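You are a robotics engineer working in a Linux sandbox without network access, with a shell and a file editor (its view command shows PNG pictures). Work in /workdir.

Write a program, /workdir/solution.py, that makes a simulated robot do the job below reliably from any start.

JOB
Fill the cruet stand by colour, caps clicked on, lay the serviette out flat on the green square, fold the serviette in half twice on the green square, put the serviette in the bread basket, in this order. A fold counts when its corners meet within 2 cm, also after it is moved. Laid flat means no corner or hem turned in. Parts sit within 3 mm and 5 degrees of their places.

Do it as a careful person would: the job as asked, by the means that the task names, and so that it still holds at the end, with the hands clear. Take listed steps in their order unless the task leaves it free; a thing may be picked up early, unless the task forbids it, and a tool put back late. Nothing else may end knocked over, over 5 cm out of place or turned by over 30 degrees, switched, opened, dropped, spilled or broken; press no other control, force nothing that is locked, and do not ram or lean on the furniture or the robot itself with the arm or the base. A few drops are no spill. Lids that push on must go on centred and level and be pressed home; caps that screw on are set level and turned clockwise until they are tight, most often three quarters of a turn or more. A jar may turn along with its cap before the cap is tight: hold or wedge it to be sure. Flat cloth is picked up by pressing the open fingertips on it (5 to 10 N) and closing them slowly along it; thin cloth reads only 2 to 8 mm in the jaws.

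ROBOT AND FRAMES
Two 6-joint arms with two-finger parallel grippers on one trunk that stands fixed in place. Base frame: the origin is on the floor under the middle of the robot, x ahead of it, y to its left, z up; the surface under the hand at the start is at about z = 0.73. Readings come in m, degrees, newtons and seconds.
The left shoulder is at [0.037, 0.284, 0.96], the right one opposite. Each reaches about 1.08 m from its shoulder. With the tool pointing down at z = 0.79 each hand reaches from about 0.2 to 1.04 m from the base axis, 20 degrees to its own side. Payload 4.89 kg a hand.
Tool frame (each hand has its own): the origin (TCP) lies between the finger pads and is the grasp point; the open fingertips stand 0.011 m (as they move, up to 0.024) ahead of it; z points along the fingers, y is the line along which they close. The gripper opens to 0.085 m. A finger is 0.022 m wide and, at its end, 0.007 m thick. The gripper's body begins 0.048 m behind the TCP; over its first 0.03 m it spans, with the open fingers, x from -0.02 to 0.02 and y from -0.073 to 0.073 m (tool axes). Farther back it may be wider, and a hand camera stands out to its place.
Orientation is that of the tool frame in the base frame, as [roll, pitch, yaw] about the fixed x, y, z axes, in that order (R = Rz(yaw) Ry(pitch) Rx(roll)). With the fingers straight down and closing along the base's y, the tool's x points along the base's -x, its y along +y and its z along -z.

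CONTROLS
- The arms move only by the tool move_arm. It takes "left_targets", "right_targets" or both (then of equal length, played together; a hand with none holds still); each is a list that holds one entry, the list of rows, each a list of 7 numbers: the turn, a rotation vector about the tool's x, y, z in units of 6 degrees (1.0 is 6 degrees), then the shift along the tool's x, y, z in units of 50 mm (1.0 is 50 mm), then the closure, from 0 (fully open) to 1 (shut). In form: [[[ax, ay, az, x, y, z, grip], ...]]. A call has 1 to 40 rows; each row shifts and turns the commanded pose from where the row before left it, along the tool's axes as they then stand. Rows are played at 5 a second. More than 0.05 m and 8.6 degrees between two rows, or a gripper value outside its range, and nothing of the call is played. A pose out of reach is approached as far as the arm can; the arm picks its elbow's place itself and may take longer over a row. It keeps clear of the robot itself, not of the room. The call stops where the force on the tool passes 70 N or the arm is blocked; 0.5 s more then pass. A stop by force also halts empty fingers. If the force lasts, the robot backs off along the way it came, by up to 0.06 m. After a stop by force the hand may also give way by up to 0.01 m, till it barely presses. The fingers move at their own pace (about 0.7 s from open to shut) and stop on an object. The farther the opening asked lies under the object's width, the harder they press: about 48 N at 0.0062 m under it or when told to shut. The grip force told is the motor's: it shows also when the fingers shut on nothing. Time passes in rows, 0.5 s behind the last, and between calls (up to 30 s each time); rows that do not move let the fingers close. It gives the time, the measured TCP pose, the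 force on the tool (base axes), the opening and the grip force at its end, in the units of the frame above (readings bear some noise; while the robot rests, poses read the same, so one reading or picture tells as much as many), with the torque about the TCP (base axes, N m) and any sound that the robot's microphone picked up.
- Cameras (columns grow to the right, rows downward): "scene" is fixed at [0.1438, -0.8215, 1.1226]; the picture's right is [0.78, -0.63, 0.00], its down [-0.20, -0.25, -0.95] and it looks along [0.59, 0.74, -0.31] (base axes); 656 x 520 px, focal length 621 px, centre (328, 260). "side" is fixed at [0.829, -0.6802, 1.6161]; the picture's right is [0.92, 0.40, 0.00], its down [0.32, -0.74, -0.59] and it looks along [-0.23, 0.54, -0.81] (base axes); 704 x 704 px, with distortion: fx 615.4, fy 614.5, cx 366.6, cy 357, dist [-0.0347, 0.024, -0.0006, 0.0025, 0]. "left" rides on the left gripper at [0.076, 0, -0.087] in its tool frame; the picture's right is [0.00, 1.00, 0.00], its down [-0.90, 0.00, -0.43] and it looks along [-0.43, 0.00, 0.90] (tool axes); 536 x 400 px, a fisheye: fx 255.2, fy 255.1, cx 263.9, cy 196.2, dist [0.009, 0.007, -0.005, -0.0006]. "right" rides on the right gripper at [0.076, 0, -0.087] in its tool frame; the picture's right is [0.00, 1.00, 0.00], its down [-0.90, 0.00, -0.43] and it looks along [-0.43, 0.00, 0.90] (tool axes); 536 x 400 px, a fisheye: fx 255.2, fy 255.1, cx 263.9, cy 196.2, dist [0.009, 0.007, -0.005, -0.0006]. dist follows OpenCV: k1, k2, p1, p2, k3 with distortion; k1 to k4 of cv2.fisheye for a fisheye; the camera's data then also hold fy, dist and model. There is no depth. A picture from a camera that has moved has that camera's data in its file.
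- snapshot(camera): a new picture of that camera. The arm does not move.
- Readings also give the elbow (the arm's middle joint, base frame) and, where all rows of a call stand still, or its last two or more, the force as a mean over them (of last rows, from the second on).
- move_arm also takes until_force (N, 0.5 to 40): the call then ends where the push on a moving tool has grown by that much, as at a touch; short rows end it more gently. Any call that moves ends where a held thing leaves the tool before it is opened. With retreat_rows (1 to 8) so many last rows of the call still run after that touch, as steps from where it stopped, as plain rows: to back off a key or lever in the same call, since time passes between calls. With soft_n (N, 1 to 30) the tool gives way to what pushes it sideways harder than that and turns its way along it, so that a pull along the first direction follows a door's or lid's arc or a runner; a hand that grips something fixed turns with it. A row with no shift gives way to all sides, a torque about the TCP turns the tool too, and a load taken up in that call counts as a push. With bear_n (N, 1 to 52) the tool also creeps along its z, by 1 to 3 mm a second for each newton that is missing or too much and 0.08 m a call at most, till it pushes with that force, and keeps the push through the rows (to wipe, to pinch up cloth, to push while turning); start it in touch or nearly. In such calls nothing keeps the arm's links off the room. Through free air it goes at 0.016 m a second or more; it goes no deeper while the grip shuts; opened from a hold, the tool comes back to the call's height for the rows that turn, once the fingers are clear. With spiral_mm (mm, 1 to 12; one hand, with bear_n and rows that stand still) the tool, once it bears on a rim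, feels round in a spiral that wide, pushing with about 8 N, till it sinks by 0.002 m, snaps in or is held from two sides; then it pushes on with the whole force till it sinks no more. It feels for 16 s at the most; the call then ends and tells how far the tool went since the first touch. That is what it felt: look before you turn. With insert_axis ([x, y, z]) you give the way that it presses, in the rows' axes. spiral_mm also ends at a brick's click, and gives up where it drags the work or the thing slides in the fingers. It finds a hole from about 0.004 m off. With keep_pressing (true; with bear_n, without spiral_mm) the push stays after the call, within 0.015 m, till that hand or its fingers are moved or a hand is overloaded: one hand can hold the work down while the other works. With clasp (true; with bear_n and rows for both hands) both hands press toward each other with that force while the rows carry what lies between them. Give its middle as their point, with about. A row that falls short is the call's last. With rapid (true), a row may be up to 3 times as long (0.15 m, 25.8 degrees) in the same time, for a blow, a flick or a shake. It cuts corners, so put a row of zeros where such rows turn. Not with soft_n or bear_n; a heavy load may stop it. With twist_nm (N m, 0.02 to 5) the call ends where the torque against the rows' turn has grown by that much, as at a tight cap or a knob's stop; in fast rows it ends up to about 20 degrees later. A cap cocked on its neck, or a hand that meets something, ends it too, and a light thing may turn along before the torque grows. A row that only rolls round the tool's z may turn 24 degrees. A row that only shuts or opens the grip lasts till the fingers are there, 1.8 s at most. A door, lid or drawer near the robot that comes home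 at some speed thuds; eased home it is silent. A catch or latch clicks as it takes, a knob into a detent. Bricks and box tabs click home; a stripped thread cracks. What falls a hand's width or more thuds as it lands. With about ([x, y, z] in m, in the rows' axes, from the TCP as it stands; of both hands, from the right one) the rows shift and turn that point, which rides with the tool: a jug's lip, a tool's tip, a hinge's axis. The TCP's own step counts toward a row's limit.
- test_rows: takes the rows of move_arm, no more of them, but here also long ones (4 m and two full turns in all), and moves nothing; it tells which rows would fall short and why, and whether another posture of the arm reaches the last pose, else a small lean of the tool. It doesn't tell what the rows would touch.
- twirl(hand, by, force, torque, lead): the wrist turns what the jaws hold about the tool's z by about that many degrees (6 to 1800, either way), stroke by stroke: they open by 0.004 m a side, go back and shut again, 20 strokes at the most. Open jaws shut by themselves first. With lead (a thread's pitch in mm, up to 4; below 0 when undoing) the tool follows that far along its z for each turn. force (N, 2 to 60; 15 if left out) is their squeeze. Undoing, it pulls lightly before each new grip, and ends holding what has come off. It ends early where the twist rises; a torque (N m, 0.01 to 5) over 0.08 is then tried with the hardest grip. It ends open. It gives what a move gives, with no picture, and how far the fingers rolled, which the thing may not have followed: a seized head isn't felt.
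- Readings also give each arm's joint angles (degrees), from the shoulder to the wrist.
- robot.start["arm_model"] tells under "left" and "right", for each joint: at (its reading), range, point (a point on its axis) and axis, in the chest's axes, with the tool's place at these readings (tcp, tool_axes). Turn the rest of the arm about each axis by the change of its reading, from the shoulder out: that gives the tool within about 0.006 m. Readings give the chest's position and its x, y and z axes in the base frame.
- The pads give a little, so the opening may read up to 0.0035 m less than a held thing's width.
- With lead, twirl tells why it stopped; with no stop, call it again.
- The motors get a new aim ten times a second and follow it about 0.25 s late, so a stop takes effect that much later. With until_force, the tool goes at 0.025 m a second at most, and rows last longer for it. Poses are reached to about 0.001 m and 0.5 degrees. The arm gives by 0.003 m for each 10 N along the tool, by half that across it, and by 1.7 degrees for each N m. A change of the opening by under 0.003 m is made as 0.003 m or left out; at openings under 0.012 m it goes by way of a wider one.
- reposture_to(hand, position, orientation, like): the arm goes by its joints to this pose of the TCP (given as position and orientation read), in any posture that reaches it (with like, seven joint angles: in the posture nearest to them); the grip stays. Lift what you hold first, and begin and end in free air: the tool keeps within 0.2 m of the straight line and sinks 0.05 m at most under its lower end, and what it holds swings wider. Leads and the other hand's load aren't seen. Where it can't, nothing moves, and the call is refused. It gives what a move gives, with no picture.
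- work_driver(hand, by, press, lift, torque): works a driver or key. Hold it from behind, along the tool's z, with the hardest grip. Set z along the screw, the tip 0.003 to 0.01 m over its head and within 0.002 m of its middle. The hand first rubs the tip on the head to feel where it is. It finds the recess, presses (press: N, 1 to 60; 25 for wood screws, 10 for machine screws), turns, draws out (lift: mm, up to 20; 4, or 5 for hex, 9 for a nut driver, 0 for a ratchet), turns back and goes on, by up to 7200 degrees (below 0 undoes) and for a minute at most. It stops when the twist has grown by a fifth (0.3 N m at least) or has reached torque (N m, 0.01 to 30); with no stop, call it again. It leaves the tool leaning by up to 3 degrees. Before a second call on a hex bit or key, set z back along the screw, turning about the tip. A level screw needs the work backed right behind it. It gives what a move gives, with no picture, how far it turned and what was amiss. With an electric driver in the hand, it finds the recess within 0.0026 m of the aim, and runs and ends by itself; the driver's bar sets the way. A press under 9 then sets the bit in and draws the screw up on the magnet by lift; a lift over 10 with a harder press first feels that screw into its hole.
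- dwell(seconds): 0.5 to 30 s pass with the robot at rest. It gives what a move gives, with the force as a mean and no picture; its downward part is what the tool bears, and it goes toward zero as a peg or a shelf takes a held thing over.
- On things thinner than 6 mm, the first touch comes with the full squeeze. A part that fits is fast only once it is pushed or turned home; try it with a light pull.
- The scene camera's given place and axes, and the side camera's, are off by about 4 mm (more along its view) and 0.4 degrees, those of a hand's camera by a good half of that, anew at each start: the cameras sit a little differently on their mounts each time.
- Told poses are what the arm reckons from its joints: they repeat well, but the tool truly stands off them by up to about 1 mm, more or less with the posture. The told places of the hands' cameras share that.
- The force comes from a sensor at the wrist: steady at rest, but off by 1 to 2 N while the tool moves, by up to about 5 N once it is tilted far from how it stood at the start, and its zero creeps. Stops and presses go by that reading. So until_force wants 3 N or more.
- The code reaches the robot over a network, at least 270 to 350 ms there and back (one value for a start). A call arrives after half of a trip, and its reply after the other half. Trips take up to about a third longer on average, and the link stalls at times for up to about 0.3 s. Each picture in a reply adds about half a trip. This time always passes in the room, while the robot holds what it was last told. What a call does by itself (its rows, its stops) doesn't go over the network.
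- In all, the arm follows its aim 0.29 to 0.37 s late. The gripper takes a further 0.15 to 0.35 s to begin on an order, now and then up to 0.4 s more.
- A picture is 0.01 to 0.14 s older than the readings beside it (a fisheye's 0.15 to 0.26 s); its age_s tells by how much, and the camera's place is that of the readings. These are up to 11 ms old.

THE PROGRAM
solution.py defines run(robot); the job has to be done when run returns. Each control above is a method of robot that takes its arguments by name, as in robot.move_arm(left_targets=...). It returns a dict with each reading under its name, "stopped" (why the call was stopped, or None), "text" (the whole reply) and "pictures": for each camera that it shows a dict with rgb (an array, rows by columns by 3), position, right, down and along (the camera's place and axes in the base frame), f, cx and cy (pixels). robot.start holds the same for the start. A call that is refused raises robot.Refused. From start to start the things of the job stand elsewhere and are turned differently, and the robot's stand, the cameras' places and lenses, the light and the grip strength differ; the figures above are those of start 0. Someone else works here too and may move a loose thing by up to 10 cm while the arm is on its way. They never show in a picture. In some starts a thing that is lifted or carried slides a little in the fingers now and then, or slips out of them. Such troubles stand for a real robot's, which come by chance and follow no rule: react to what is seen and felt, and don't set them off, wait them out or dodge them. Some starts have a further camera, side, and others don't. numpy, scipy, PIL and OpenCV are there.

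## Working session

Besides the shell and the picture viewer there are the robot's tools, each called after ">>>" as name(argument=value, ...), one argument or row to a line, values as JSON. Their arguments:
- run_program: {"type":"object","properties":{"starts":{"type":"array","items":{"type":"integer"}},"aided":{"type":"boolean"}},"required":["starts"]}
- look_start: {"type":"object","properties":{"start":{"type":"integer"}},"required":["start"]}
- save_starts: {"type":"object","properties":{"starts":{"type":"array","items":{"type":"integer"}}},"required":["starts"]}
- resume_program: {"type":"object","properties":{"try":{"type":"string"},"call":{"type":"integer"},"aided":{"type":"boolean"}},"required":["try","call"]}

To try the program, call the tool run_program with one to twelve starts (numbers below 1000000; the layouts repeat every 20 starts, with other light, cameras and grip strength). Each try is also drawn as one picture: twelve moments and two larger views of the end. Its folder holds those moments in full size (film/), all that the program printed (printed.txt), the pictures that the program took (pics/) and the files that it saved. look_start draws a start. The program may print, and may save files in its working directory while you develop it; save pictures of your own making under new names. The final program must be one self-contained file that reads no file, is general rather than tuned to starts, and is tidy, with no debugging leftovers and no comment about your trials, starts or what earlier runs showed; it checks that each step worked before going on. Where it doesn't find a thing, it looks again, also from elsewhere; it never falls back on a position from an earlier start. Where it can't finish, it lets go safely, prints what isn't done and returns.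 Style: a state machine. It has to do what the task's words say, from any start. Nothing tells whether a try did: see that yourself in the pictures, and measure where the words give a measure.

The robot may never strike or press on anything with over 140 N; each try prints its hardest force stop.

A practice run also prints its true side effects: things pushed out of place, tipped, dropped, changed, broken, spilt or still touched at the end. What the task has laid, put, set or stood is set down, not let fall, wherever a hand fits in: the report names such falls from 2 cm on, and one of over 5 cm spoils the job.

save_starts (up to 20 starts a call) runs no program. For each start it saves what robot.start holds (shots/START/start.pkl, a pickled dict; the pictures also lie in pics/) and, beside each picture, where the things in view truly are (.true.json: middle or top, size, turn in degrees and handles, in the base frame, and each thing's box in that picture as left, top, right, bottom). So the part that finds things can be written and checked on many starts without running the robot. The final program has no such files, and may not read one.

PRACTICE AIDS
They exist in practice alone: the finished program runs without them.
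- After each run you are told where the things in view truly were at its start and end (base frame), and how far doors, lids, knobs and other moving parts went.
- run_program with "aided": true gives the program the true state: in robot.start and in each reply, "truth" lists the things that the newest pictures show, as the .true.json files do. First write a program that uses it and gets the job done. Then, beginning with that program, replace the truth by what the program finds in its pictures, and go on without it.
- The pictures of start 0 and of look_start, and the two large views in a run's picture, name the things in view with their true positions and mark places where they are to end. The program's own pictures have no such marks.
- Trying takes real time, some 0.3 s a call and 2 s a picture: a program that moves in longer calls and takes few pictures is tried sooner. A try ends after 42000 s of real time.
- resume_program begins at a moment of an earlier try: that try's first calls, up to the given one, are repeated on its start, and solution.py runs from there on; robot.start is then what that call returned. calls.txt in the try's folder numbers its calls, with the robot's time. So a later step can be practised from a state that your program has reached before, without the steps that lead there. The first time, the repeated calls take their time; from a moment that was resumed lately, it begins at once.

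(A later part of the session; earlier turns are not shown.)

View /tmp/f237.png

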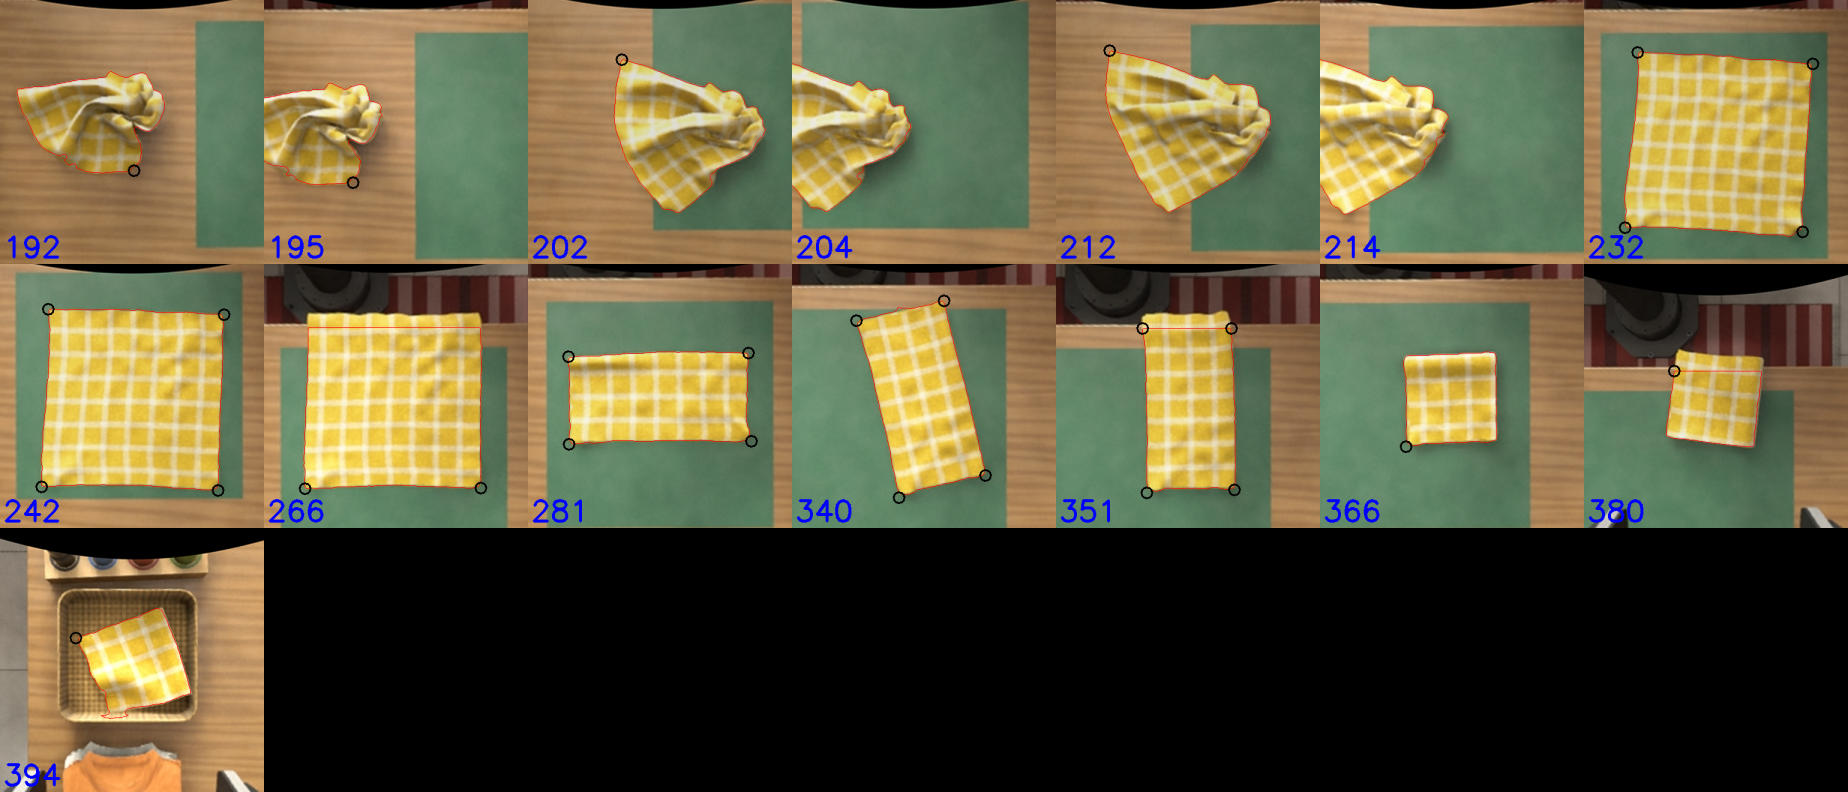

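```bash
cd /workdir/dev; wc -l p*.py; cat p7_cloth.py
```

```text
    68 p0_head.py
   205 p1_motion.py
   169 p2_vision.py
   219 p3_cloth_vision.py
    84 p4_green.py
   179 p5_parts.py
    35 p5a_parts.py
   345 p6_cruets.py
   668 p7_033.py
   740 p7_045.py
   765 p7_cloth.py
   463 p7_old.py
   172 p8_job.py
  4112 total
# ---------------------------------------------------------------- handling cloth

PINCH = 0.04                # the opening from which a corner or hem is pinched up
ONE_LAYER = 0.0014          # the jaws read at least this much on a pinched-up layer
LOOK_HEIGHT = 0.44
CLOSE_HEIGHT = 0.36


@dataclass(frozen=True)
class Scoop:
    """A hand that leans along way, one finger above the other, with the lower fingertip over a spot."""
    spot: np.ndarray
    way: float
    roll: float = 0.0
    lean: float = 52.0

    def pose(self, height, opening=0.0, back=0.0):
        pose = Pose(np.zeros(3), self.way + 90 + self.roll, tuple(self.lean * heading(self.way)), opening)
        axes = pose.axes
        lower = pose.ahead * axes[:, 2] - opening / 2 * np.sign(axes[2, 1]) * axes[:, 1]
        return pose.shifted(at(self.spot - back * heading(self.way), TABLE + height) - lower)

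    def entry(self, opening):
        """From beside the cloth, below the table's top, to right under it."""
        low = -0.01 - 0.4 * opening
        return [self.pose(low, opening, 0.04), self.pose(low, opening), self.pose(-0.004, opening)]


class Fingers:
    """What one or both hands do to cloth that lies on the table."""

    def __init__(self, arms):
        self.arms = arms

    def pose(self, hand, xy, height, yaw, lean=(0, 0), opening=0.0, level=False):
        """Fingertips at a height over xy; level keeps both of them equally high when the arm must lean to reach."""
        pose = Pose(np.zeros(3), yaw, tuple(lean), opening).tip_at(at(xy, TABLE + height))
        way = heading(yaw) * np.sign(heading(yaw) @ (xy - self.arms.base[hand][:2])) if level else None
        return self.arms.within_reach(hand, pose, way)

    def track(self, hand, spots, yaws, lean=(0, 0)):
        """Poses of the shut fingertips on the table, all with the lean that the farthest of them needs."""
        lean = max((self.pose(hand, xy, 0, 0, lean).lean for xy in spots), key=lambda needed: gap(needed, lean))
        return [self.pose(hand, xy, 0, yaw, lean) for xy, yaw in zip(spots, np.broadcast_to(yaws, len(spots)))]

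    def can_follow(self, tracks):
        return self.arms.can_go({h: self.arms.over(h, track[0]) + track[1:] for h, track in tracks.items()})

    def approach(self, poses):
        """Brings the fingertips to just over the table at these poses; false if something is in their way."""
        arms = self.arms
        if len(poses) == 1:
            arms.park(other(*poses))
        arms.move({h: arms.over(h, pose.raised(0.03)) for h, pose in poses.items()})
        if (any(np.linalg.norm(arms.measured(h).p - pose.raised(0.03).p) > 0.02 for h, pose in poses.items())
                or arms.move({h: [pose.raised(0.012), pose.raised(0.004)] for h, pose in poses.items()})):
            arms.rise(poses, 0.05)
            return False
        return True

    def press(self, hands, force):
        for _ in range(3):
            self.arms.move({h: self.arms.aim[h] for h in hands}, rows=4, bear_n=force)
            if all(self.arms.force(h)[2] > 0.4 * force for h in hands):
                break

    def drag(self, tracks, step=0.012):
        """Presses the fingertips on the cloth and slides it along the table; false if they didn't get there."""
        arms = self.arms
        if not self.approach({h: track[0] for h, track in tracks.items()}):
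            return False
        self.press(tracks, 6)
        legs = {h: [pose.raised(arms.aim[h].p[2] - track[0].p[2]) for pose in track[1:]] for h, track in tracks.items()}
        return not arms.move(legs, step, bear_n=6)

    def slide(self, tracks, step=0.012):
        self.drag(tracks, step)
        self.arms.rise(tracks, 0.04, 0.02)

    def holds(self, hand):
        arms = self.arms
        return arms.aim[hand].opening < 0.001 and 0.0005 < arms.width(hand) < 0.02 and hand not in arms.emptied

    def pinch(self, hand, pose, force=9, drift=(0, 0)):
        """Presses the open fingertips on the cloth and shuts them along it, rocking a little, while the hand drifts."""
        arms = self.arms
        self.press([hand], force)
        aim = arms.aim[hand]
        steps = [replace(aim.spread(pose.opening * (1 - k / 10)).shifted(at(drift, 0) * k / 10), yaw=aim.yaw + k % 2)
                 for k in range(1, 11)]
        arms.move({hand: steps + steps[-1:]})
        if not self.holds(hand) or arms.width(hand) < ONE_LAYER:
            raise Slipped

    def unpinch(self, shifts):
        """Opens the fingers while they press on the table, which draws the pinched fold flat again."""
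        arms = self.arms
        self.press(shifts, 4)
        steps = {h: [replace(arms.aim[h].spread(0.054 * k / 8).shifted(at(shift, 0) * k / 8), yaw=arms.aim[h].yaw + k % 2)
                     for k in (1, 2, 3, 4, 5, 6, 7, 8, 8)] for h, shift in shifts.items()}
        arms.move(steps)
        arms.rise(shifts, 0.04, 0.015)

    def carry(self, legs, step):
        """A move along waypoints with the cloth in the fingers."""
        if self.arms.move(legs, step) == OUT_OF_REACH:
            self.arms.move({h: leg[-1] for h, leg in legs.items()}, step)
        if not all(self.holds(h) and np.linalg.norm(self.arms.measured(h).p - leg[-1].p) < 0.06 for h, leg in legs.items()):
            raise Slipped

    def scoop(self, scoops, opening):
        """Brings a finger up under cloth that stands out over the table's edge, and shuts the other down on it."""
        arms, entries = self.arms, {h: scoop.entry(opening) for h, scoop in scoops.items()}
        if arms.move({h: arms.over(h, entry[0]) for h, entry in entries.items()}):
            arms.rise(scoops, 0.05)
            raise Slipped
        if not arms.move({h: entry[1:] for h, entry in entries.items()}, 0.012):
            arms.move({h: scoop.pose(0.0, 0.015, -0.002) for h, scoop in scoops.items()}, 0.004)
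            arms.move({h: [scoop.pose(0.001, 0.0, -0.003)] * 2 for h, scoop in scoops.items()}, rows=2)
            if all(map(self.holds, scoops)):
                return
        self.unscoop(scoops, opening)
        raise Slipped

    def unscoop(self, scoops, opening):
        for stage in (2, 1, 0):
            self.arms.move({h: scoop.entry(opening)[stage] for h, scoop in scoops.items()}, 0.012)

    def release(self, scoops, height, rises):
        """Opens leaning fingers a little and draws them out from between the layers, each rising by so much."""
        self.arms.move({h: scoop.pose(height, 0.02) for h, scoop in scoops.items()}, rows=3)
        self.arms.move({h: [scoop.pose(height + rises[h], 0.02, 0.03), scoop.pose(height + 0.05, 0.02, 0.04)]
                        for h, scoop in scoops.items()}, 0.012)


class Bench:
    """Knows where the green square, the table's near edge, the basket and the serviette are."""

    def __init__(self, arms, eyes):
        self.arms, self.eyes, self.fingers = arms, eyes, Fingers(arms)
        self.green = self.basket = self.where = None
        self.edge = None        # the table's near edge, along the green square's first axis

    def find_green(self):
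        for xy in ((0.62, 0.25), (0.75, 0.45), (0.55, 0.0), (0.8, 0.1)):
            for _ in range(3):
                plan = Plan(self.eyes.look("left", xy, LOOK_HEIGHT), xy, 0.45, TABLE, 0.002)
                patch = green_patch(plan)
                if patch.sum() * plan.cell ** 2 < 0.02:
                    break
                square = Square.around(plan.xy[patch])
                if abs(square.size[0] - square.size[1]) < 0.015 and square.size.min() > SIDE + 0.03:
                    return self.measure_green(plan.view, square)
                xy = square.centre + 0.5 * (square.centre - xy)
        raise Stuck("the green square is not to be seen")

    def measure_green(self, first, square):
        views = [first] + [self.eyes.look("left", square.centre, height, yaw)
                           for height, yaw in ((LOOK_HEIGHT, 90), (0.33, 0), (LOOK_HEIGHT, -90))]
        sightings = [(view, green_edges(view, square), None) for view in views]
        shape = lambda x: Square(x[:2], np.degrees(x[2]), (x[3], x[3]))
        misfit = lambda x, view, pixels, _: shape(x).outside(view.points(pixels, TABLE))
        self.green = shape(self.eyes.calibrate("left", [s for s in sightings if len(s[1]) > 8], misfit,
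                                               [*square.centre, np.radians(square.turn), square.size.mean()]))
        self.edge = -wood_before(View(views[1].picture, self.eyes.mount["left"]), self.green)

    def feel_edge(self):
        """Touches the table's near edge with the side of the shut fingers."""
        arms, green = self.arms, self.green
        arms.park("left")
        for guess in self.edge - np.arange(0, 0.07, 0.03):
            start, end = (self.fingers.pose("right", green.point(guess + run, -0.05), -0.008, green.turn)
                          for run in (-0.035, 0.02))
            arms.move({"right": arms.over("right", start.raised(0.016))})
            touched = (not arms.move({"right": start}, 0.004, until_force=4)
                       and arms.move({"right": end}, 0.004, until_force=4))
            self.edge = green.local(arms.measured("right").tip[:2])[0] + 0.011
            arms.move({"right": [start.to(start.p, arms.aim["right"].p[2]), start.raised(0.05)]})
            if touched:
                return
        raise Stuck("the table's near edge is not to be felt")

    def find_basket(self):
        places = [self.green.point(*place) for place in ((0.15, -0.65), (0.05, -0.4), (0, -0.8), (0.3, -0.55))]
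        for xy in places if self.basket is None else [self.basket.centre] + places:
            for _ in range(3):
                basket = basket_in(self.eyes.look("right", xy, CLOSE_HEIGHT), xy)
                if basket is None:
                    break
                if gap(basket.centre, xy) < 0.04:
                    self.basket = basket
                    return
                xy = basket.centre
        raise Stuck("the basket is not to be seen")

    def hand_for(self, xy):
        return "left" if self.green.local(xy)[1] > -0.42 else "right"

    def look(self, height):
        """Finds the cloth, first where it was last, and takes it in from above."""
        places = [self.green.point(*place) for place in ((0, -0.3), (0, 0), (0.1, -0.6), (0, 0.3), (0.25, -0.2))]
        for xy in places if self.where is None else [self.where] + places:
            for _ in range(4):
                plan = Plan(self.eyes.look(self.hand_for(xy), xy, height), xy, 0.32)
                cloth = Cloth(plan, self.on_table(plan.xy, 0.006))
                if not cloth.found:
                    break
                self.where = (cloth.points.min(0) + cloth.points.max(0)) / 2
                if cloth.whole and gap(self.where, xy) < 0.07:
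                    return cloth
                xy, height = self.where, height + (0 if cloth.whole else 0.04)
        raise Stuck("the serviette is not to be seen")

    def look_again(self, cloth):
        """Adds a picture from farther left, which shows whether the corners lie on the table."""
        second = self.eyes.look("left", self.where + [0, 0.14], LOOK_HEIGHT)
        return Cloth(cloth.plan, cloth.table, Plan(second, self.where, 0.32))

    def on_table(self, points, margin):
        """Whether points lie so far clear of the table's near edge."""
        return self.green.local(points)[..., 0] > self.edge + margin

    def overhangs(self, cloth):
        return not self.on_table(cloth.outline, 0.009).all()

    def on_green(self, cloth):
        return self.green.outside(cloth.outline).max() < 0.0

    def in_basket(self, cloth):
        return self.basket is not None and self.basket.outside(cloth.outline).max() < 0.005


# ---------------------------------------------------------------- spreading the serviette

CORNER_GRIP = 0.036         # from a corner's tip to where it is pinched
CORNER_PRESS = 0.024        # and to where a fingertip slides it


def lay_path(end, trail, length):
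    """Places and heights along which a hanging length of cloth is swept onto the table and drawn out to the end."""
    return [(end + run * trail, height) for run, height in
            ((length + 0.055, length + 0.012), (length - 0.015, length - 0.03), (0.012, 0.025), (0, 0.003))]


def yaws_for(turn):
    """The first and last yaw of a hand that turns by so much and ends with its fingers closing along x."""
    last = 90 if turn > 0 else -90
    return last - turn, last


class Lay:
    """The way of two hands that hold one hem; the cloth is to end beyond them (1) or between them and the robot (-1)."""

    def __init__(self, fingers, green, centre, beyond, yaws):
        self.fingers, self.green, self.centre, self.yaws = fingers, green, centre, yaws
        self.trail = beyond * green.axes[0]
        self.path = lay_path(centre - self.trail * (SIDE / 2 - 0.035), self.trail, SIDE - 0.025)

    def pair(self, xy, height, apart):
        aside, crowd = self.green.axes[1], np.clip((0.21 - apart) * 200, 0, 22)
        return {h: self.fingers.pose(h, xy + SIGN[h] * aside * apart / 2, height, self.green.turn + self.yaws[h],
                                     -SIGN[h] * crowd * aside, level=height < 0.03) for h in HANDS}

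    def top(self, apart):
        return self.pair(self.path[1][0], SIDE + 0.06, apart)

    def lift(self, grips):
        """From the grips up to the top, while the hem turns about its middle."""
        top = self.top(min(gap(grips["left"].tip, grips["right"].tip) - 0.005, 0.205))
        first, last = ((pair["left"].tip - pair["right"].tip)[:2] / 2 for pair in (grips, top))
        legs = {h: [grips[h].raised(0.02)] for h in HANDS}
        for share in (0.15, 0.4, 0.7, 1):
            poses = {h: grips[h].blend(top[h], share) for h in HANDS}
            middle = (poses["left"].tip + poses["right"].tip)[:2] / 2
            half = np.interp(share, (0, 1), np.linalg.norm([first, last], axis=1)) * heading(
                bearing(first) + share * wrap(bearing(last) - bearing(first)))
            z = np.interp(share ** 0.6, (0, 1), (TABLE, top["left"].tip[2]))
            for h, pose in poses.items():
                legs[h].append(self.fingers.arms.within_reach(h, pose.tip_at(at(middle + SIGN[h] * half, z))))
        return legs

    def down(self, apart):
        stages = [self.pair(xy, height, apart) for xy, height in self.path]
        return {h: [stage[h] for stage in stages] for h in HANDS}


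class Spreader:
    """Works a crumpled cloth flat on the green square, a step at a time."""

    def __init__(self, bench):
        self.bench, self.arms, self.fingers = bench, bench.arms, bench.fingers
        self.steps = []
< truncated lines 308-516 >
                lift, down = lay.lift(pinched), lay.down(SIDE - 0.04)
                legs = {h: arms.over(h, grips[h].raised(-0.01))[1:] + [pinched[h]] + lift[h] + down[h] for h in HANDS}
                if all(arms.reaches(h, pose) for h in HANDS for pose in legs[h]) and arms.can_go(legs):
                    return grips, drifts, lay
        return None

    def lift_and_lay(self, grips, drifts, lay):
        """Lifts the cloth by two corners, draws their hem taut and lays it down with the rest trailing out behind."""
        self.steps.append("lift")
        arms, fingers = self.arms, self.fingers
        if not fingers.approach(grips):
            return
        for hand in HANDS:
            fingers.pinch(hand, grips[hand], drift=drifts[hand])
        fingers.carry(lay.lift({h: arms.aim[h] for h in HANDS}), 0.035)
        arms.move(lay.top(SIDE - 0.02), 0.005, until_force=3)
        if not all(map(fingers.holds, HANDS)):
            raise Slipped
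        fingers.carry(lay.down(gap(arms.measured("left").tip, arms.measured("right").tip) - 0.005), 0.03)
        fingers.unpinch({h: 0.025 * unit(SIGN[h] * lay.green.axes[1] - lay.trail) for h in HANDS})
        self.bench.where = lay.centre

    def set_down(self):
        """After a slip, lays down whatever the hands still hold and takes them clear."""
        self.steps.append("slip")
        arms, fingers = self.arms, self.fingers
        shut = [h for h in HANDS if arms.aim[h].opening < 0.001]
        low = [h for h in shut if arms.measured(h).tip[2] < TABLE + 0.02 and np.linalg.norm(arms.aim[h].lean) < 45]
        keepers = [h for h in shut if h not in low and fingers.holds(h)][:1]
        if low:
            fingers.unpinch({h: (0, 0) for h in low})
        for hand in HANDS:
            if hand not in keepers:
                arms.move({hand: arms.aim[hand].spread(PINCH).raised(0.03)})
                if keepers:
                    arms.park(hand)
        for hand in keepers:
            try:
                self.sweep(hand, float(np.clip(arms.aim[hand].yaw, -90, 90)))
            except Slipped:
                arms.move({hand: arms.aim[hand].spread(PINCH)})


# ---------------------------------------------------------------- folding the serviette

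OVERHANG = 0.023            # so far the cloth stands out over the table's edge to be taken by its faces
CLEARANCE = 0.016           # from the table's edge to the middle of a fingertip that passes it
BITE = 0.021                # how far in from the cloth's side the fingertips take it
FOLD_OPENING, CARRY_OPENING = 0.06, 0.075
SPARES = (0.008, 0.004, 0.0)
SLANTS = ((12, 12, 15), (12, 20, 15), (12, 12, 7), (6, 20, 15))     # left and right hand at the edge, right hand at the end


class Turnover:
    """The way of a hand that takes a near corner at the table's edge and turns it over onto the far one.

    crease is the side on which the cloth is already folded: 1 left, -1 right, 0 none."""

    def __init__(self, bench, hand, near, far, crease, slants):
        side, green = SIGN[hand], bench.green
        beyond, inward, high = (-0.009, 0.003, 0.072) if crease else (-0.003, 0.005, 0.06)
        start = np.array([bench.edge - CLEARANCE, near[1] - side * BITE])
        end = far + (start - near) * [-1, 1] + [beyond, 0.004 * crease - side * inward]
        first, last = (slants[0], 15) if hand == "left" else slants[1:]

        def scoop(share):
            turned = np.clip((share - 0.05) / 0.85, 0, 1)
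            way = green.turn - side * (90 - first + turned * (first + last))
            return Scoop(green.point(*(start + share * (end - start))), way, side * 180 * turned, 52 - 2 * turned)

        run, self.low, self.rise = end[0] - start[0], 0.013, 0.024 if crease == side else 0.012
        self.first, self.last = scoop(0), scoop(1)
        self.arc = [self.first.pose(self.low, back=-0.003)] + [scoop(share).pose(height) for share, height in (
            (0.05, 0.028), (high / run, high), (0.5, high), (1 - 0.8 * (high - self.low) / run, high), (1, self.low))]

    def track(self, nearer):
        """All its poses, moved so much nearer to the robot."""
        return [pose.shifted(at((-nearer, 0), 0)) for pose in self.first.entry(FOLD_OPENING) + self.arc]


class Folder:
    """Folds the flat cloth from the table's edge and carries it to the basket; places are in the green square's axes."""

    def __init__(self, bench):
        self.bench, self.arms, self.fingers = bench, bench.arms, bench.fingers
        self.lanes = {}
        self.loose = 0.0        # the bearing from the folded cloth's middle to its loose hems or corners
        self.size = SIDE / 2    # the side of the cloth when folded twice

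    def ends(self, cloth):
        """The near and far corners; those that hang over the edge are reckoned from the far ones."""
        green = self.bench.green
        near, far = ({h: green.local(pair[h]) for h in HANDS} for pair in cloth.ends(green.turn))
        if self.bench.overhangs(cloth):
            near = {h: far[h] + SIDE * unit(near[h] - far[h]) for h in HANDS}
        return near, far

    def plan_fold(self, near, far, layers, spares=SPARES):
        """The hands' ways for a fold, with as much room to spare towards the robot as can be had; or None."""
        crease = 0 if layers == 1 else 1 if self.loose < 45 else -1
        for spare, slants in itertools.product(spares, SLANTS):
            turns = {h: Turnover(self.bench, h, near[h], far[h], crease, slants) for h in HANDS}
            if all(self.fingers.can_follow({h: turn.track(nearer) for h, turn in turns.items()}) for nearer in (spare, 0)):
                return turns
        return None

    def lane(self, layers):
        """Where across the green square both arms can best fold a cloth of so many layers."""
        if layers not in self.lanes:
            green, half = self.bench.green, SIDE / 2 / layers
            room = green.size[1] / 2 - half - 0.008
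            lanes = np.linspace(-room, room, 7 * layers)
            ideal = lambda lane: [{h: np.array([self.bench.edge - OVERHANG + run, lane + SIGN[h] * half]) for h in HANDS}
                                  for run in (0, SIDE)]
            for spare in SPARES:
                good = [lane for lane in lanes if self.plan_fold(*ideal(lane), layers, [spare])]
                if good:
                    break
            else:
                raise Stuck("the arms can't reach round the table's edge")
            self.lanes[layers] = np.mean(good)
        return self.lanes[layers]

    def slide_end(self, pair, outward, along, aside, inset):
        """Presses the cloth just inside a pair of corners and draws that end out to a place."""
        green, line = self.bench.green, pair["left"] - pair["right"]
        half = np.linalg.norm(line) / 2 - 0.02
        crowd = np.clip((0.2 - 2 * half) * 200, 0, 20)
        tracks = {}
        for h in HANDS:
            start = pair[h] + outward * inset * across(unit(line)) - SIGN[h] * 0.02 * unit(line)
            spots = [green.point(*start), green.point(along - outward * inset, aside + SIGN[h] * half)]
            tracks[h] = self.fingers.track(h, spots, green.turn, -SIGN[h] * crowd * green.axes[1])
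        self.fingers.slide(tracks)
        self.bench.where = green.point(along - outward * SIDE / 2, aside)

    def to_edge(self, cloth, layers):
        self.slide_end(self.ends(cloth)[0], -1, self.bench.edge - OVERHANG, self.lane(layers), 0.04)

    def draw_back(self, cloth):
        far = self.ends(cloth)[1]
        self.slide_end(far, 1, SIDE / 2 - 0.01, (far["left"][1] + far["right"][1]) / 2, 0.025)

    def hangs_well(self, cloth, layers):
        """Whether the cloth lies square to the table's edge and stands out over it as it should."""
        near, far = self.ends(cloth)
        return (cloth.roughness() < 0.014
                and all(abs(gap(*pair.values()) - SIDE / layers) < 0.014 for pair in (near, far))
                and all(abs(self.bench.edge - near[h][0] - OVERHANG) < 0.009 for h in HANDS)
                and all(abs(near[h][1] - far[h][1]) < 0.02 for h in HANDS))

    def fold(self, cloth, layers):
        """Takes both near corners by their faces and lays them on the far ones."""
        arms, fingers = self.arms, self.fingers
        near, far = self.ends(cloth)
        turns = self.plan_fold(near, far, layers)
        if not turns:
            raise Slipped
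        firsts, arcs = {h: turn.first for h, turn in turns.items()}, {h: turn.arc for h, turn in turns.items()}
        fingers.scoop(firsts, FOLD_OPENING)
        try:
            fingers.carry({h: arc[:2] for h, arc in arcs.items()}, 0.015)
            fingers.carry({h: arc[2:] for h, arc in arcs.items()}, 0.022)
        except Slipped:
            gone = int(np.argmin([np.linalg.norm(pose.p - arms.aim["left"].p) for pose in arcs["left"]]))
            if gone < len(arcs["left"]) - 1:
                arms.move({h: arcs[h][:max(gone, 1)][::-1] + [firsts[h].pose(0.001)] for h in HANDS}, 0.022)
                fingers.unscoop(firsts, FOLD_OPENING)
                raise
        arms.move({h: arc[-1] for h, arc in arcs.items()}, 0.01)
        lasts, rises = {h: turn.last for h, turn in turns.items()}, {h: turn.rise for h, turn in turns.items()}
        fingers.release(lasts, turns["left"].low, rises)
        self.loose = 0.0 if layers == 1 else self.loose / 2
        self.bench.where = self.bench.green.point(*(far["left"] + far["right"]) / 2 - [SIDE / 4, 0])

    def askew(self, cloth):
        """The turn that would bring the halved cloth's loose hems to the right or, if they are near it, to the left."""
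        box = cloth.box()
        self.loose = wrap(self.loose + wrap(box.turn + 90 * np.argmin(box.size) - self.bench.green.turn - self.loose, 180))
        turn = wrap(-90 - self.loose)
        return turn if abs(turn) < 120 else wrap(turn, 180)

    def turn_half(self, cloth):
        """Turns the halved cloth end on to the robot, with a fingertip near each of the two corners that lead."""
        green, turn = self.bench.green, 0.85 * self.askew(cloth)
        box = cloth.box().facing(green.turn + self.loose)
        arm = (box.size / 2 - 0.022) * [-np.sign(turn), 1] @ box.axes
        arm = arm * np.sign(arm @ heading(green.turn + 90 - turn / 2))
        shares = np.linspace(0, 1, 8)
        offsets = np.array([(np.linalg.norm(arm) + 0.0015 * s) * heading(bearing(arm) + s * turn) for s in shares])
        for aside in self.lane(2) - np.arange(0, 0.16, 0.05):
            goal = green.point(-0.04, aside)
            middles = box.centre + np.outer(shares, goal - box.centre)
            tracks = {h: self.fingers.track(h, middles + SIGN[h] * offsets, -30 - 15 * SIGN[h] + (shares - 1) * turn)
                      for h in HANDS}
            if self.fingers.can_follow(tracks):
                self.fingers.slide(tracks)
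                self.loose, self.bench.where = self.loose + turn, goal
                return
        raise Stuck("the arms can't turn the folded serviette")

    def quarter(self, cloth):
        """The square of the cloth that is folded twice, described so that its loose corners are near right."""
        green, box = self.bench.green, cloth.box()
        if self.bench.overhangs(cloth):
            box = box.facing(green.turn)
            box = Square(box.point((box.size[0] - self.size) / 2, 0), box.turn, (self.size, box.size[1]))
        box = box.facing(green.turn + self.loose + 135)
        self.loose = box.turn - green.turn - 135
        if not self.bench.overhangs(cloth):
            self.size = box.size[0]
        return box

    def keeps_shape(self, cloth):
        """Whether the cloth that was folded twice is still a square of its size."""
        return cloth.roughness() < 0.02 and np.abs(self.quarter(cloth).size - 0.152).max() < 0.018

    def corner_scoop(self, aside):
        green = self.bench.green
        return Scoop(green.point(self.bench.edge - CLEARANCE, aside + BITE + 0.006), green.turn + 75, -180)

    def corners_to_edge(self, cloth):
        """Turns and slides the folded cloth under the open fingers, so that its loose corners stand out over the edge."""
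        green, box = self.bench.green, self.quarter(cloth)
        turn = 1.08 * np.clip(wrap(green.turn - box.turn), -95, 95)
        asides = green.local(box.centre)[1] + np.array([0, -0.03, 0.03, -0.06, 0.06, -0.1, 0.1])
        reached = lambda corner: self.fingers.can_follow({"right": self.corner_scoop(corner).entry(CARRY_OPENING)})
        aside = next((a for a in asides if all(reached(a - SIDE / 4 + off) for off in (-0.015, 0.015))), asides[0])
        goal = green.point(self.bench.edge - OVERHANG + self.size / 2, aside)
        pose = lambda xy, yaw: self.fingers.pose("left", xy, 0, green.turn + yaw, opening=FULL_OPEN, level=True)
        halfway = (box.centre + goal) / 2
        self.fingers.slide({"left": [pose(box.centre, -turn / 2), pose(halfway, turn / 2), pose(goal, turn / 2)]})
        self.loose, self.bench.where = self.loose + turn, goal

    def loose_corner(self, cloth):
        """The loose corners' place if they stand out over the edge as they should, else None."""
        green, box = self.bench.green, self.quarter(cloth)
        corner = green.local(box.point(*-box.size / 2))
        square = abs(wrap(box.turn - green.turn)) < 10
        return corner if square and abs(self.bench.edge - corner[0] - OVERHANG - 0.002) < 0.009 else None

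    def into_basket(self, corner):
        """Takes all four corners at once and draws the cloth over the basket's rim, so that it lands flat."""
        bench, arms, fingers, green = self.bench, self.arms, self.fingers, self.bench.green
        grip = self.corner_scoop(corner[1])
        arms.park("left")
        fingers.scoop({"right": grip}, CARRY_OPENING)
        lifted = lambda by, height: Scoop(grip.spot + by @ green.axes, green.turn + 70, -180, 48).pose(height)
        lookout = fingers.pose("right", bench.basket.point(0.06, 0.28), 0.25, green.turn - 15)
        fingers.carry({"right": [grip.pose(0.03), lifted((0.04, 0.03), 0.15), lifted((0.08, 0), 0.24), lookout]}, 0.03)
        seen = basket_in(bench.eyes.take("right"), bench.basket.centre)
        if seen and gap(seen.centre, bench.basket.centre) > 0.015:
            bench.basket = seen
        basket, bench.where = bench.basket, bench.basket.centre
        scoops = [(Scoop(basket.point(along, aside), basket.turn + way, -180, 48), height) for along, aside, way, height in (
            (0.087, 0.179, 70, 0.23), (0.062, 0.135, 70, 0.17), (0.017, 0.057, 85, 0.11), (-0.02, -0.008, 97, 0.063),
            (-0.041, -0.043, 100, 0.039))]
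        poses = [scoop.pose(height) for scoop, height in scoops]
        fingers.carry({"right": poses[:1]}, 0.03)
        if arms.move({"right": poses[1:]}, 0.013) and np.linalg.norm(arms.aim["right"].p - poses[-1].p) > 0.02:
            raise Slipped
        fingers.release({"right": scoops[-1][0]}, scoops[-1][1], {"right": 0.012})
```

```bash
cd /workdir/dev; sed -n 300,520p p7_cloth.py
```

```text
    def since(self, *steps):
        """The steps taken since the last of these."""
        return list(itertools.takewhile(lambda step: step not in steps, reversed(self.steps)))

    def step(self, cloth):
        self.best, self.stale = (cloth.area, 0) if cloth.area > self.best + 0.003 else (self.best, self.stale + 1)
        try:
            self.choose(cloth)
        except Slipped:
            self.set_down()

    def start_afresh(self):
        self.best, self.stale = 0.0, 0

    def choose(self, cloth):
        bench = self.bench
        if cloth.open and self.streak("square up") < 3 and self.square_up(cloth):
            return
        flattest = cloth.area > 0.93 * SIDE ** 2
        tuck = self.pick_tuck(cloth) if flattest or not self.streak("tease") or not any(cloth.hems()) else None
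        if tuck and (self.strip(cloth, tuck) if abs(self.to_robot(tuck)) < 60
                     else self.streak("spin") < 2 and self.spin(cloth, np.clip(1.1 * self.to_robot(tuck), -100, 100))):
            return
        if self.stale > (20 if self.best > 0.8 * SIDE ** 2 else 9) or bench.hand_for(bench.where) == "right":
            return self.shake_out(cloth)
        if min(self.streak("lift"), self.stale) < 2:
            if cloth.corners and not cloth.open:
                cloth = bench.look_again(cloth)
            plan = self.plan_lift(cloth.hems())
            if not plan and self.stale and cloth.area < 0.8 * SIDE ** 2:
                plan = self.plan_lift(cloth.part_hems(0.19 if self.stale < 3 else 0.14))
            if plan:
                return self.lift_and_lay(*plan)
        return self.tease(cloth)

    def square_up(self, cloth):
        """Slides two corners of an open cloth to their places, so that the rest is drawn flat behind them."""
        arms, green, options = self.arms, self.bench.green, []
        tips, ideal = cloth.squared()
        shift = green.centre - tips.mean(0)
        slack = np.array([(tip - place) @ c.inward for tip, place, c in zip(tips, ideal, cloth.corners)]).clip(0)
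        for i in range(4):
            pair = [i, (i + 1) % 4]
            out = heading(green.facing(bearing(tips[pair].mean(0) - tips.mean(0))).turn)
            need, sideways = shift @ out, shift @ across(out)
            most = max(need, 0.025)
            left_over = sideways - np.clip(sideways, -most, most)
            middle = green.centre + out * np.clip(0.025 - need, 0, 0.028) - across(out) * left_over
            starts = [tips[k] + CORNER_PRESS * cloth.corners[k].inward for k in pair]
            ends = [middle + (SIDE / 2 + 0.002 - CORNER_PRESS / np.sqrt(2)) * (out + side * across(out)) for side in (-1, 1)]
            options.append((need + 2 * slack[pair].sum(), middle, starts, ends))
        for _, middle, starts, ends in sorted(options, key=lambda option: -option[0]):
            order = np.argsort([-(start @ [0.5, 1]) for start in starts])
            tracks = {h: self.fingers.track(h, [starts[k], ends[k]], bearing(starts[k] - arms.base[h][:2]))
                      for h, k in zip(HANDS, order)}
            if self.bench.on_table(np.array(starts), 0.02).all() and self.fingers.can_follow(tracks):
                self.steps.append("square up")
                self.fingers.slide(tracks)
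                self.bench.where = middle
                return True
        return False

    def tease(self, cloth):
        """Drags the cloth by a free corner, else by its rim, so that what lies tucked under it trails out."""
        self.steps.append("tease")
        bench, green, count, options = self.bench, self.bench.green, self.streak("tease"), []
        by_rim = count % 3 == 1 and cloth.area < 0.7 * SIDE ** 2
        core = cloth.core(0.014)
        nearest = cloth.outline[np.argmin(cloth.outline @ green.axes[0])]
        room = Square(green.point(0.02, -0.08), green.turn, (0.32, 0.48))
        for way in map(heading, range(0, 360, 15)):
            grips = [(c.tip + CORNER_PRESS * c.inward, -(c.ahead, c.behind)[k] @ way + 0.3 * ((count + k) % 2))
                     for c in cloth.corners if -c.inward @ way > 0.2 for k in (0, 1)]
            rim = [(core[np.argmax(core @ way)], -2.0 if cloth.corners and not by_rim else 0.0)]
            for start, merit in rim if by_rim else grips + rim:
                runs = [run for run in np.arange(0.04, 0.25, 0.01) if room.outside(start + run * way) < 0
                        and (way @ green.axes[0] >= 0 or bench.on_table(nearest + run * way, 0.04))]
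                if runs and bench.on_table(start, 0.015):
                    end = start + max(runs) * way
                    options.append((merit + 5 * max(runs) - gap(end, room.centre) + 0.2 * self.chance.random(), start, end))
        if not options:
            return self.shake_out(cloth)
        _, start, end = max(options, key=lambda option: option[0])
        self.fingers.slide({"left": self.fingers.track("left", [start, end], wrap(bearing(end - start) + 90, 180))}, 0.02)
        bench.where = bench.where + 0.8 * (end - start)

    def pick_tuck(self, cloth):
        """The turned-in corner or hem to open next, if the cloth is flat enough for that."""
        strips = self.since("lift", "tease", "shake out").count("strip")
        if cloth.area < 0.8 * SIDE ** 2 or strips >= 4:
            return None
        tucks = list(cloth.tucks(opposite=strips == 2 and len(cloth.corners) == 4))
        if max(tuck.depth for tuck in tucks) > 0.07:
            return None
        handy = lambda tuck: 0.02 * tuck.hides_corner - abs(self.to_robot(tuck)) / 12000
        return max(tucks, key=lambda tuck: tuck.depth + handy(tuck) * (1 if strips < 2 else 0.3))

    def to_robot(self, tuck):
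        """The turn that points a tuck at the table's near edge."""
        return wrap(self.bench.green.turn + 180 - bearing(tuck.out))

    def spin(self, cloth, turn):
        """Turns the cloth about its middle, with a fingertip on either side."""
        green, shares = self.bench.green, np.linspace(0, 1, 8)
        way = green.turn + 90 - turn / 2
        radius = min(0.14, *(gap(cloth.rim(SIGN[h] * heading(way), 0.025), cloth.centre) for h in HANDS))
        offsets = np.array([(radius + 0.002 * share) * heading(way + share * turn) for share in shares])
        for aside in (-0.1, -0.15, -0.05, -0.2):
            goal = green.point(0.01, aside)
            middles = cloth.centre + np.outer(shares, goal - cloth.centre)
            tracks = {h: self.fingers.track(h, middles + SIGN[h] * offsets, (shares - 0.5) * turn - 15 * SIGN[h])
                      for h in HANDS}
            if self.fingers.can_follow(tracks):
                self.steps.append("spin")
                self.fingers.slide(tracks)
                self.bench.where = goal
                return True
        return False

    def strip(self, cloth, tuck):
        """Slides a tuck out over the table's edge and back under a hovering fingertip, so that the edge strips it open."""
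        arms, fingers, green, edge = self.arms, self.fingers, self.bench.green, self.bench.edge
        core, turn, shares = cloth.core(0.016), self.to_robot(tuck), np.linspace(0, 1, 5)
        behind = tuck.foot - (np.clip(tuck.depth, 0.02, 0.04) + 0.014) * tuck.out
        lead, tail = core[np.argmin(np.linalg.norm(core - behind, axis=1))], cloth.rim(-tuck.out, 0.025)
        overhang = (tuck.foot - lead) @ tuck.out - 0.011
        pull = at((2 * overhang + 0.025) * green.axes[0], 0)
        turned = lambda v, by: np.linalg.norm(v) * heading(bearing(v) + by)
        for aside, front in itertools.product((-0.1, -0.15, -0.05, -0.2, 0), HANDS[::1 if turn > 0 else -1]):
            goal = green.point(edge - overhang + (tuck.foot - cloth.centre) @ tuck.out, aside)
            tracks = {h: fingers.track(h, [cloth.centre + s * (goal - cloth.centre) + turned(spot - cloth.centre, s * turn)
                                           for s in shares], green.turn + (shares - 1) * turn)
                      for h, spot in ((front, lead), (other(front), tail))}
            hover = [fingers.pose(front, goal + turned(spot - cloth.centre, turn), 0.0045, green.turn)
                     for spot in (lead, tuck.foot - 0.008 * tuck.out)]
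            lasts = {front: hover[1], other(front): tracks[other(front)][-1]}
            if fingers.can_follow({h: tracks[h] + [last, last.shifted(pull)] for h, last in lasts.items()}):
                break
        else:
            return False
        self.steps.append("strip")
        if fingers.drag(tracks):
            arms.move({front: hover}, 0.008)
            arms.move({h: arms.aim[h].shifted(pull) for h in HANDS}, 0.006)
            arms.move({front: arms.aim[front].shifted(at(-0.008 * green.axes[0], 0))})
            fingers.press([front], 8)
        arms.rise(HANDS, 0.04, 0.02)
        self.bench.where = goal + pull[:2]
        return True

    def shake_out(self, cloth):
        """Lifts the cloth by one spot of its rim, so that its folds fall open."""
        self.steps.append("shake out")
        self.start_afresh()
        bench, box, core = self.bench, cloth.box(), cloth.core(0.02)
        hand, out = bench.hand_for(bench.where), box.axes[np.argmin(box.size)]
        out = out * np.sign(out.sum())
        spot, floor = box.centre + out * box.size.min() / 2 + across(out) * self.chance.uniform(-0.04, 0.04), 0.0
        if bench.basket is not None and bench.basket.outside(core).min() < -0.04:
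            spot, floor = bench.basket.centre, 0.006
        spot = core[np.argmin(np.linalg.norm(core - spot, axis=1))]
        first, last = yaws_for(wrap(90 - bearing(out)))
        grip = self.fingers.pose(hand, spot, floor, first, opening=PINCH, level=True)
        if self.fingers.approach({hand: grip}):
            self.fingers.pinch(hand, grip)
            self.sweep(hand, last)

    def sweep(self, hand, yaw):
        """Lays what hangs from one hand out along the table."""
        arms, fingers, green = self.arms, self.fingers, self.bench.green
        end, aim, aside = green.point(0.02, 0.1 if hand == "left" else -0.05), arms.aim[hand], green.axes[1]
        up = arms.within_reach(hand, aim.raised(max(TABLE + 0.34 - aim.tip[2], 0)))
        down = [fingers.pose(hand, xy, height, yaw) for xy, height in lay_path(end, -aside, 0.33)]
        fingers.carry({hand: [up] + down}, 0.035)
        fingers.unpinch({hand: (0, 0)})
        self.bench.where = end - 0.17 * aside

    def plan_lift(self, hems):
        """The best way for both hands to take the ends of a hem and lay the cloth down again, or None."""
        arms, bench, plans = self.arms, self.bench, []
        inset = CORNER_GRIP + 0.006 * (self.steps.count("slip") % 3)
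        for a, b in hems:
            for corners, beyond in (({"left": a, "right": b}, 1), ({"left": b, "right": a}, -1)):
                turn = wrap(bearing(corners["left"].tip - corners["right"].tip) - 90)
                if -105 < turn < 75 and all(bench.on_table(c.tip + inset * c.inward, 0.03) for c in (a, b)):
                    merit = min(a.match, b.match) + 0.15 * beyond - abs(turn) / 500 - 20 * max(a.height, b.height)
                    plans.append((merit + 0.15 * self.stale * self.chance.random(), corners, beyond, turn))
        for _, corners, beyond, turn in sorted(plans, key=lambda plan: -plan[0]):
            crowd = np.clip((0.26 - gap(corners["left"].tip, corners["right"].tip)) * 170, 0, 24)
            grips, drifts, yaws = {}, {}, {}
            for hand, corner in corners.items():
                spot, yaw = corner.tip + inset * corner.inward, -SIGN[hand] * (90 - 45 * beyond)
                start = yaw + turn + wrap(bearing(corner.inward) - yaw - turn)
                azimuth = bearing(spot - arms.base[hand][:2])
                flip = 0 if abs(start - azimuth) < 145 else -180 * np.sign(start - azimuth)
                grips[hand] = self.fingers.pose(hand, spot, 0, start + flip, crowd * corner.inward, PINCH, True)
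                drifts[hand] = -SIGN[hand] * beyond * across(corner.inward) * PINCH / 2
                yaws[hand] = yaw + flip
            for aside in (0, -0.07, -0.14, -0.21):
                lay = Lay(self.fingers, bench.green, bench.green.point(0.02 * beyond, aside), beyond, yaws)
                pinched = {h: grips[h].spread(0).shifted(at(drifts[h], -0.005)) for h in HANDS}
                lift, down = lay.lift(pinched), lay.down(SIDE - 0.04)
                legs = {h: arms.over(h, grips[h].raised(-0.01))[1:] + [pinched[h]] + lift[h] + down[h] for h in HANDS}
                if all(arms.reaches(h, pose) for h in HANDS for pose in legs[h]) and arms.can_go(legs):
                    return grips, drifts, lay
        return None

    def lift_and_lay(self, grips, drifts, lay):
        """Lifts the cloth by two corners, draws their hem taut and lays it down with the rest trailing out behind."""
        self.steps.append("lift")
        arms, fingers = self.arms, self.fingers
        if not fingers.approach(grips):
            return
        for hand in HANDS:
            fingers.pinch(hand, grips[hand], drift=drifts[hand])
        fingers.carry(lay.lift({h: arms.aim[h] for h in HANDS}), 0.035)
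        arms.move(lay.top(SIDE - 0.02), 0.005, until_force=3)
        if not all(map(fingers.holds, HANDS)):
            raise Slipped
        fingers.carry(lay.down(gap(arms.measured("left").tip, arms.measured("right").tip) - 0.005), 0.03)
```

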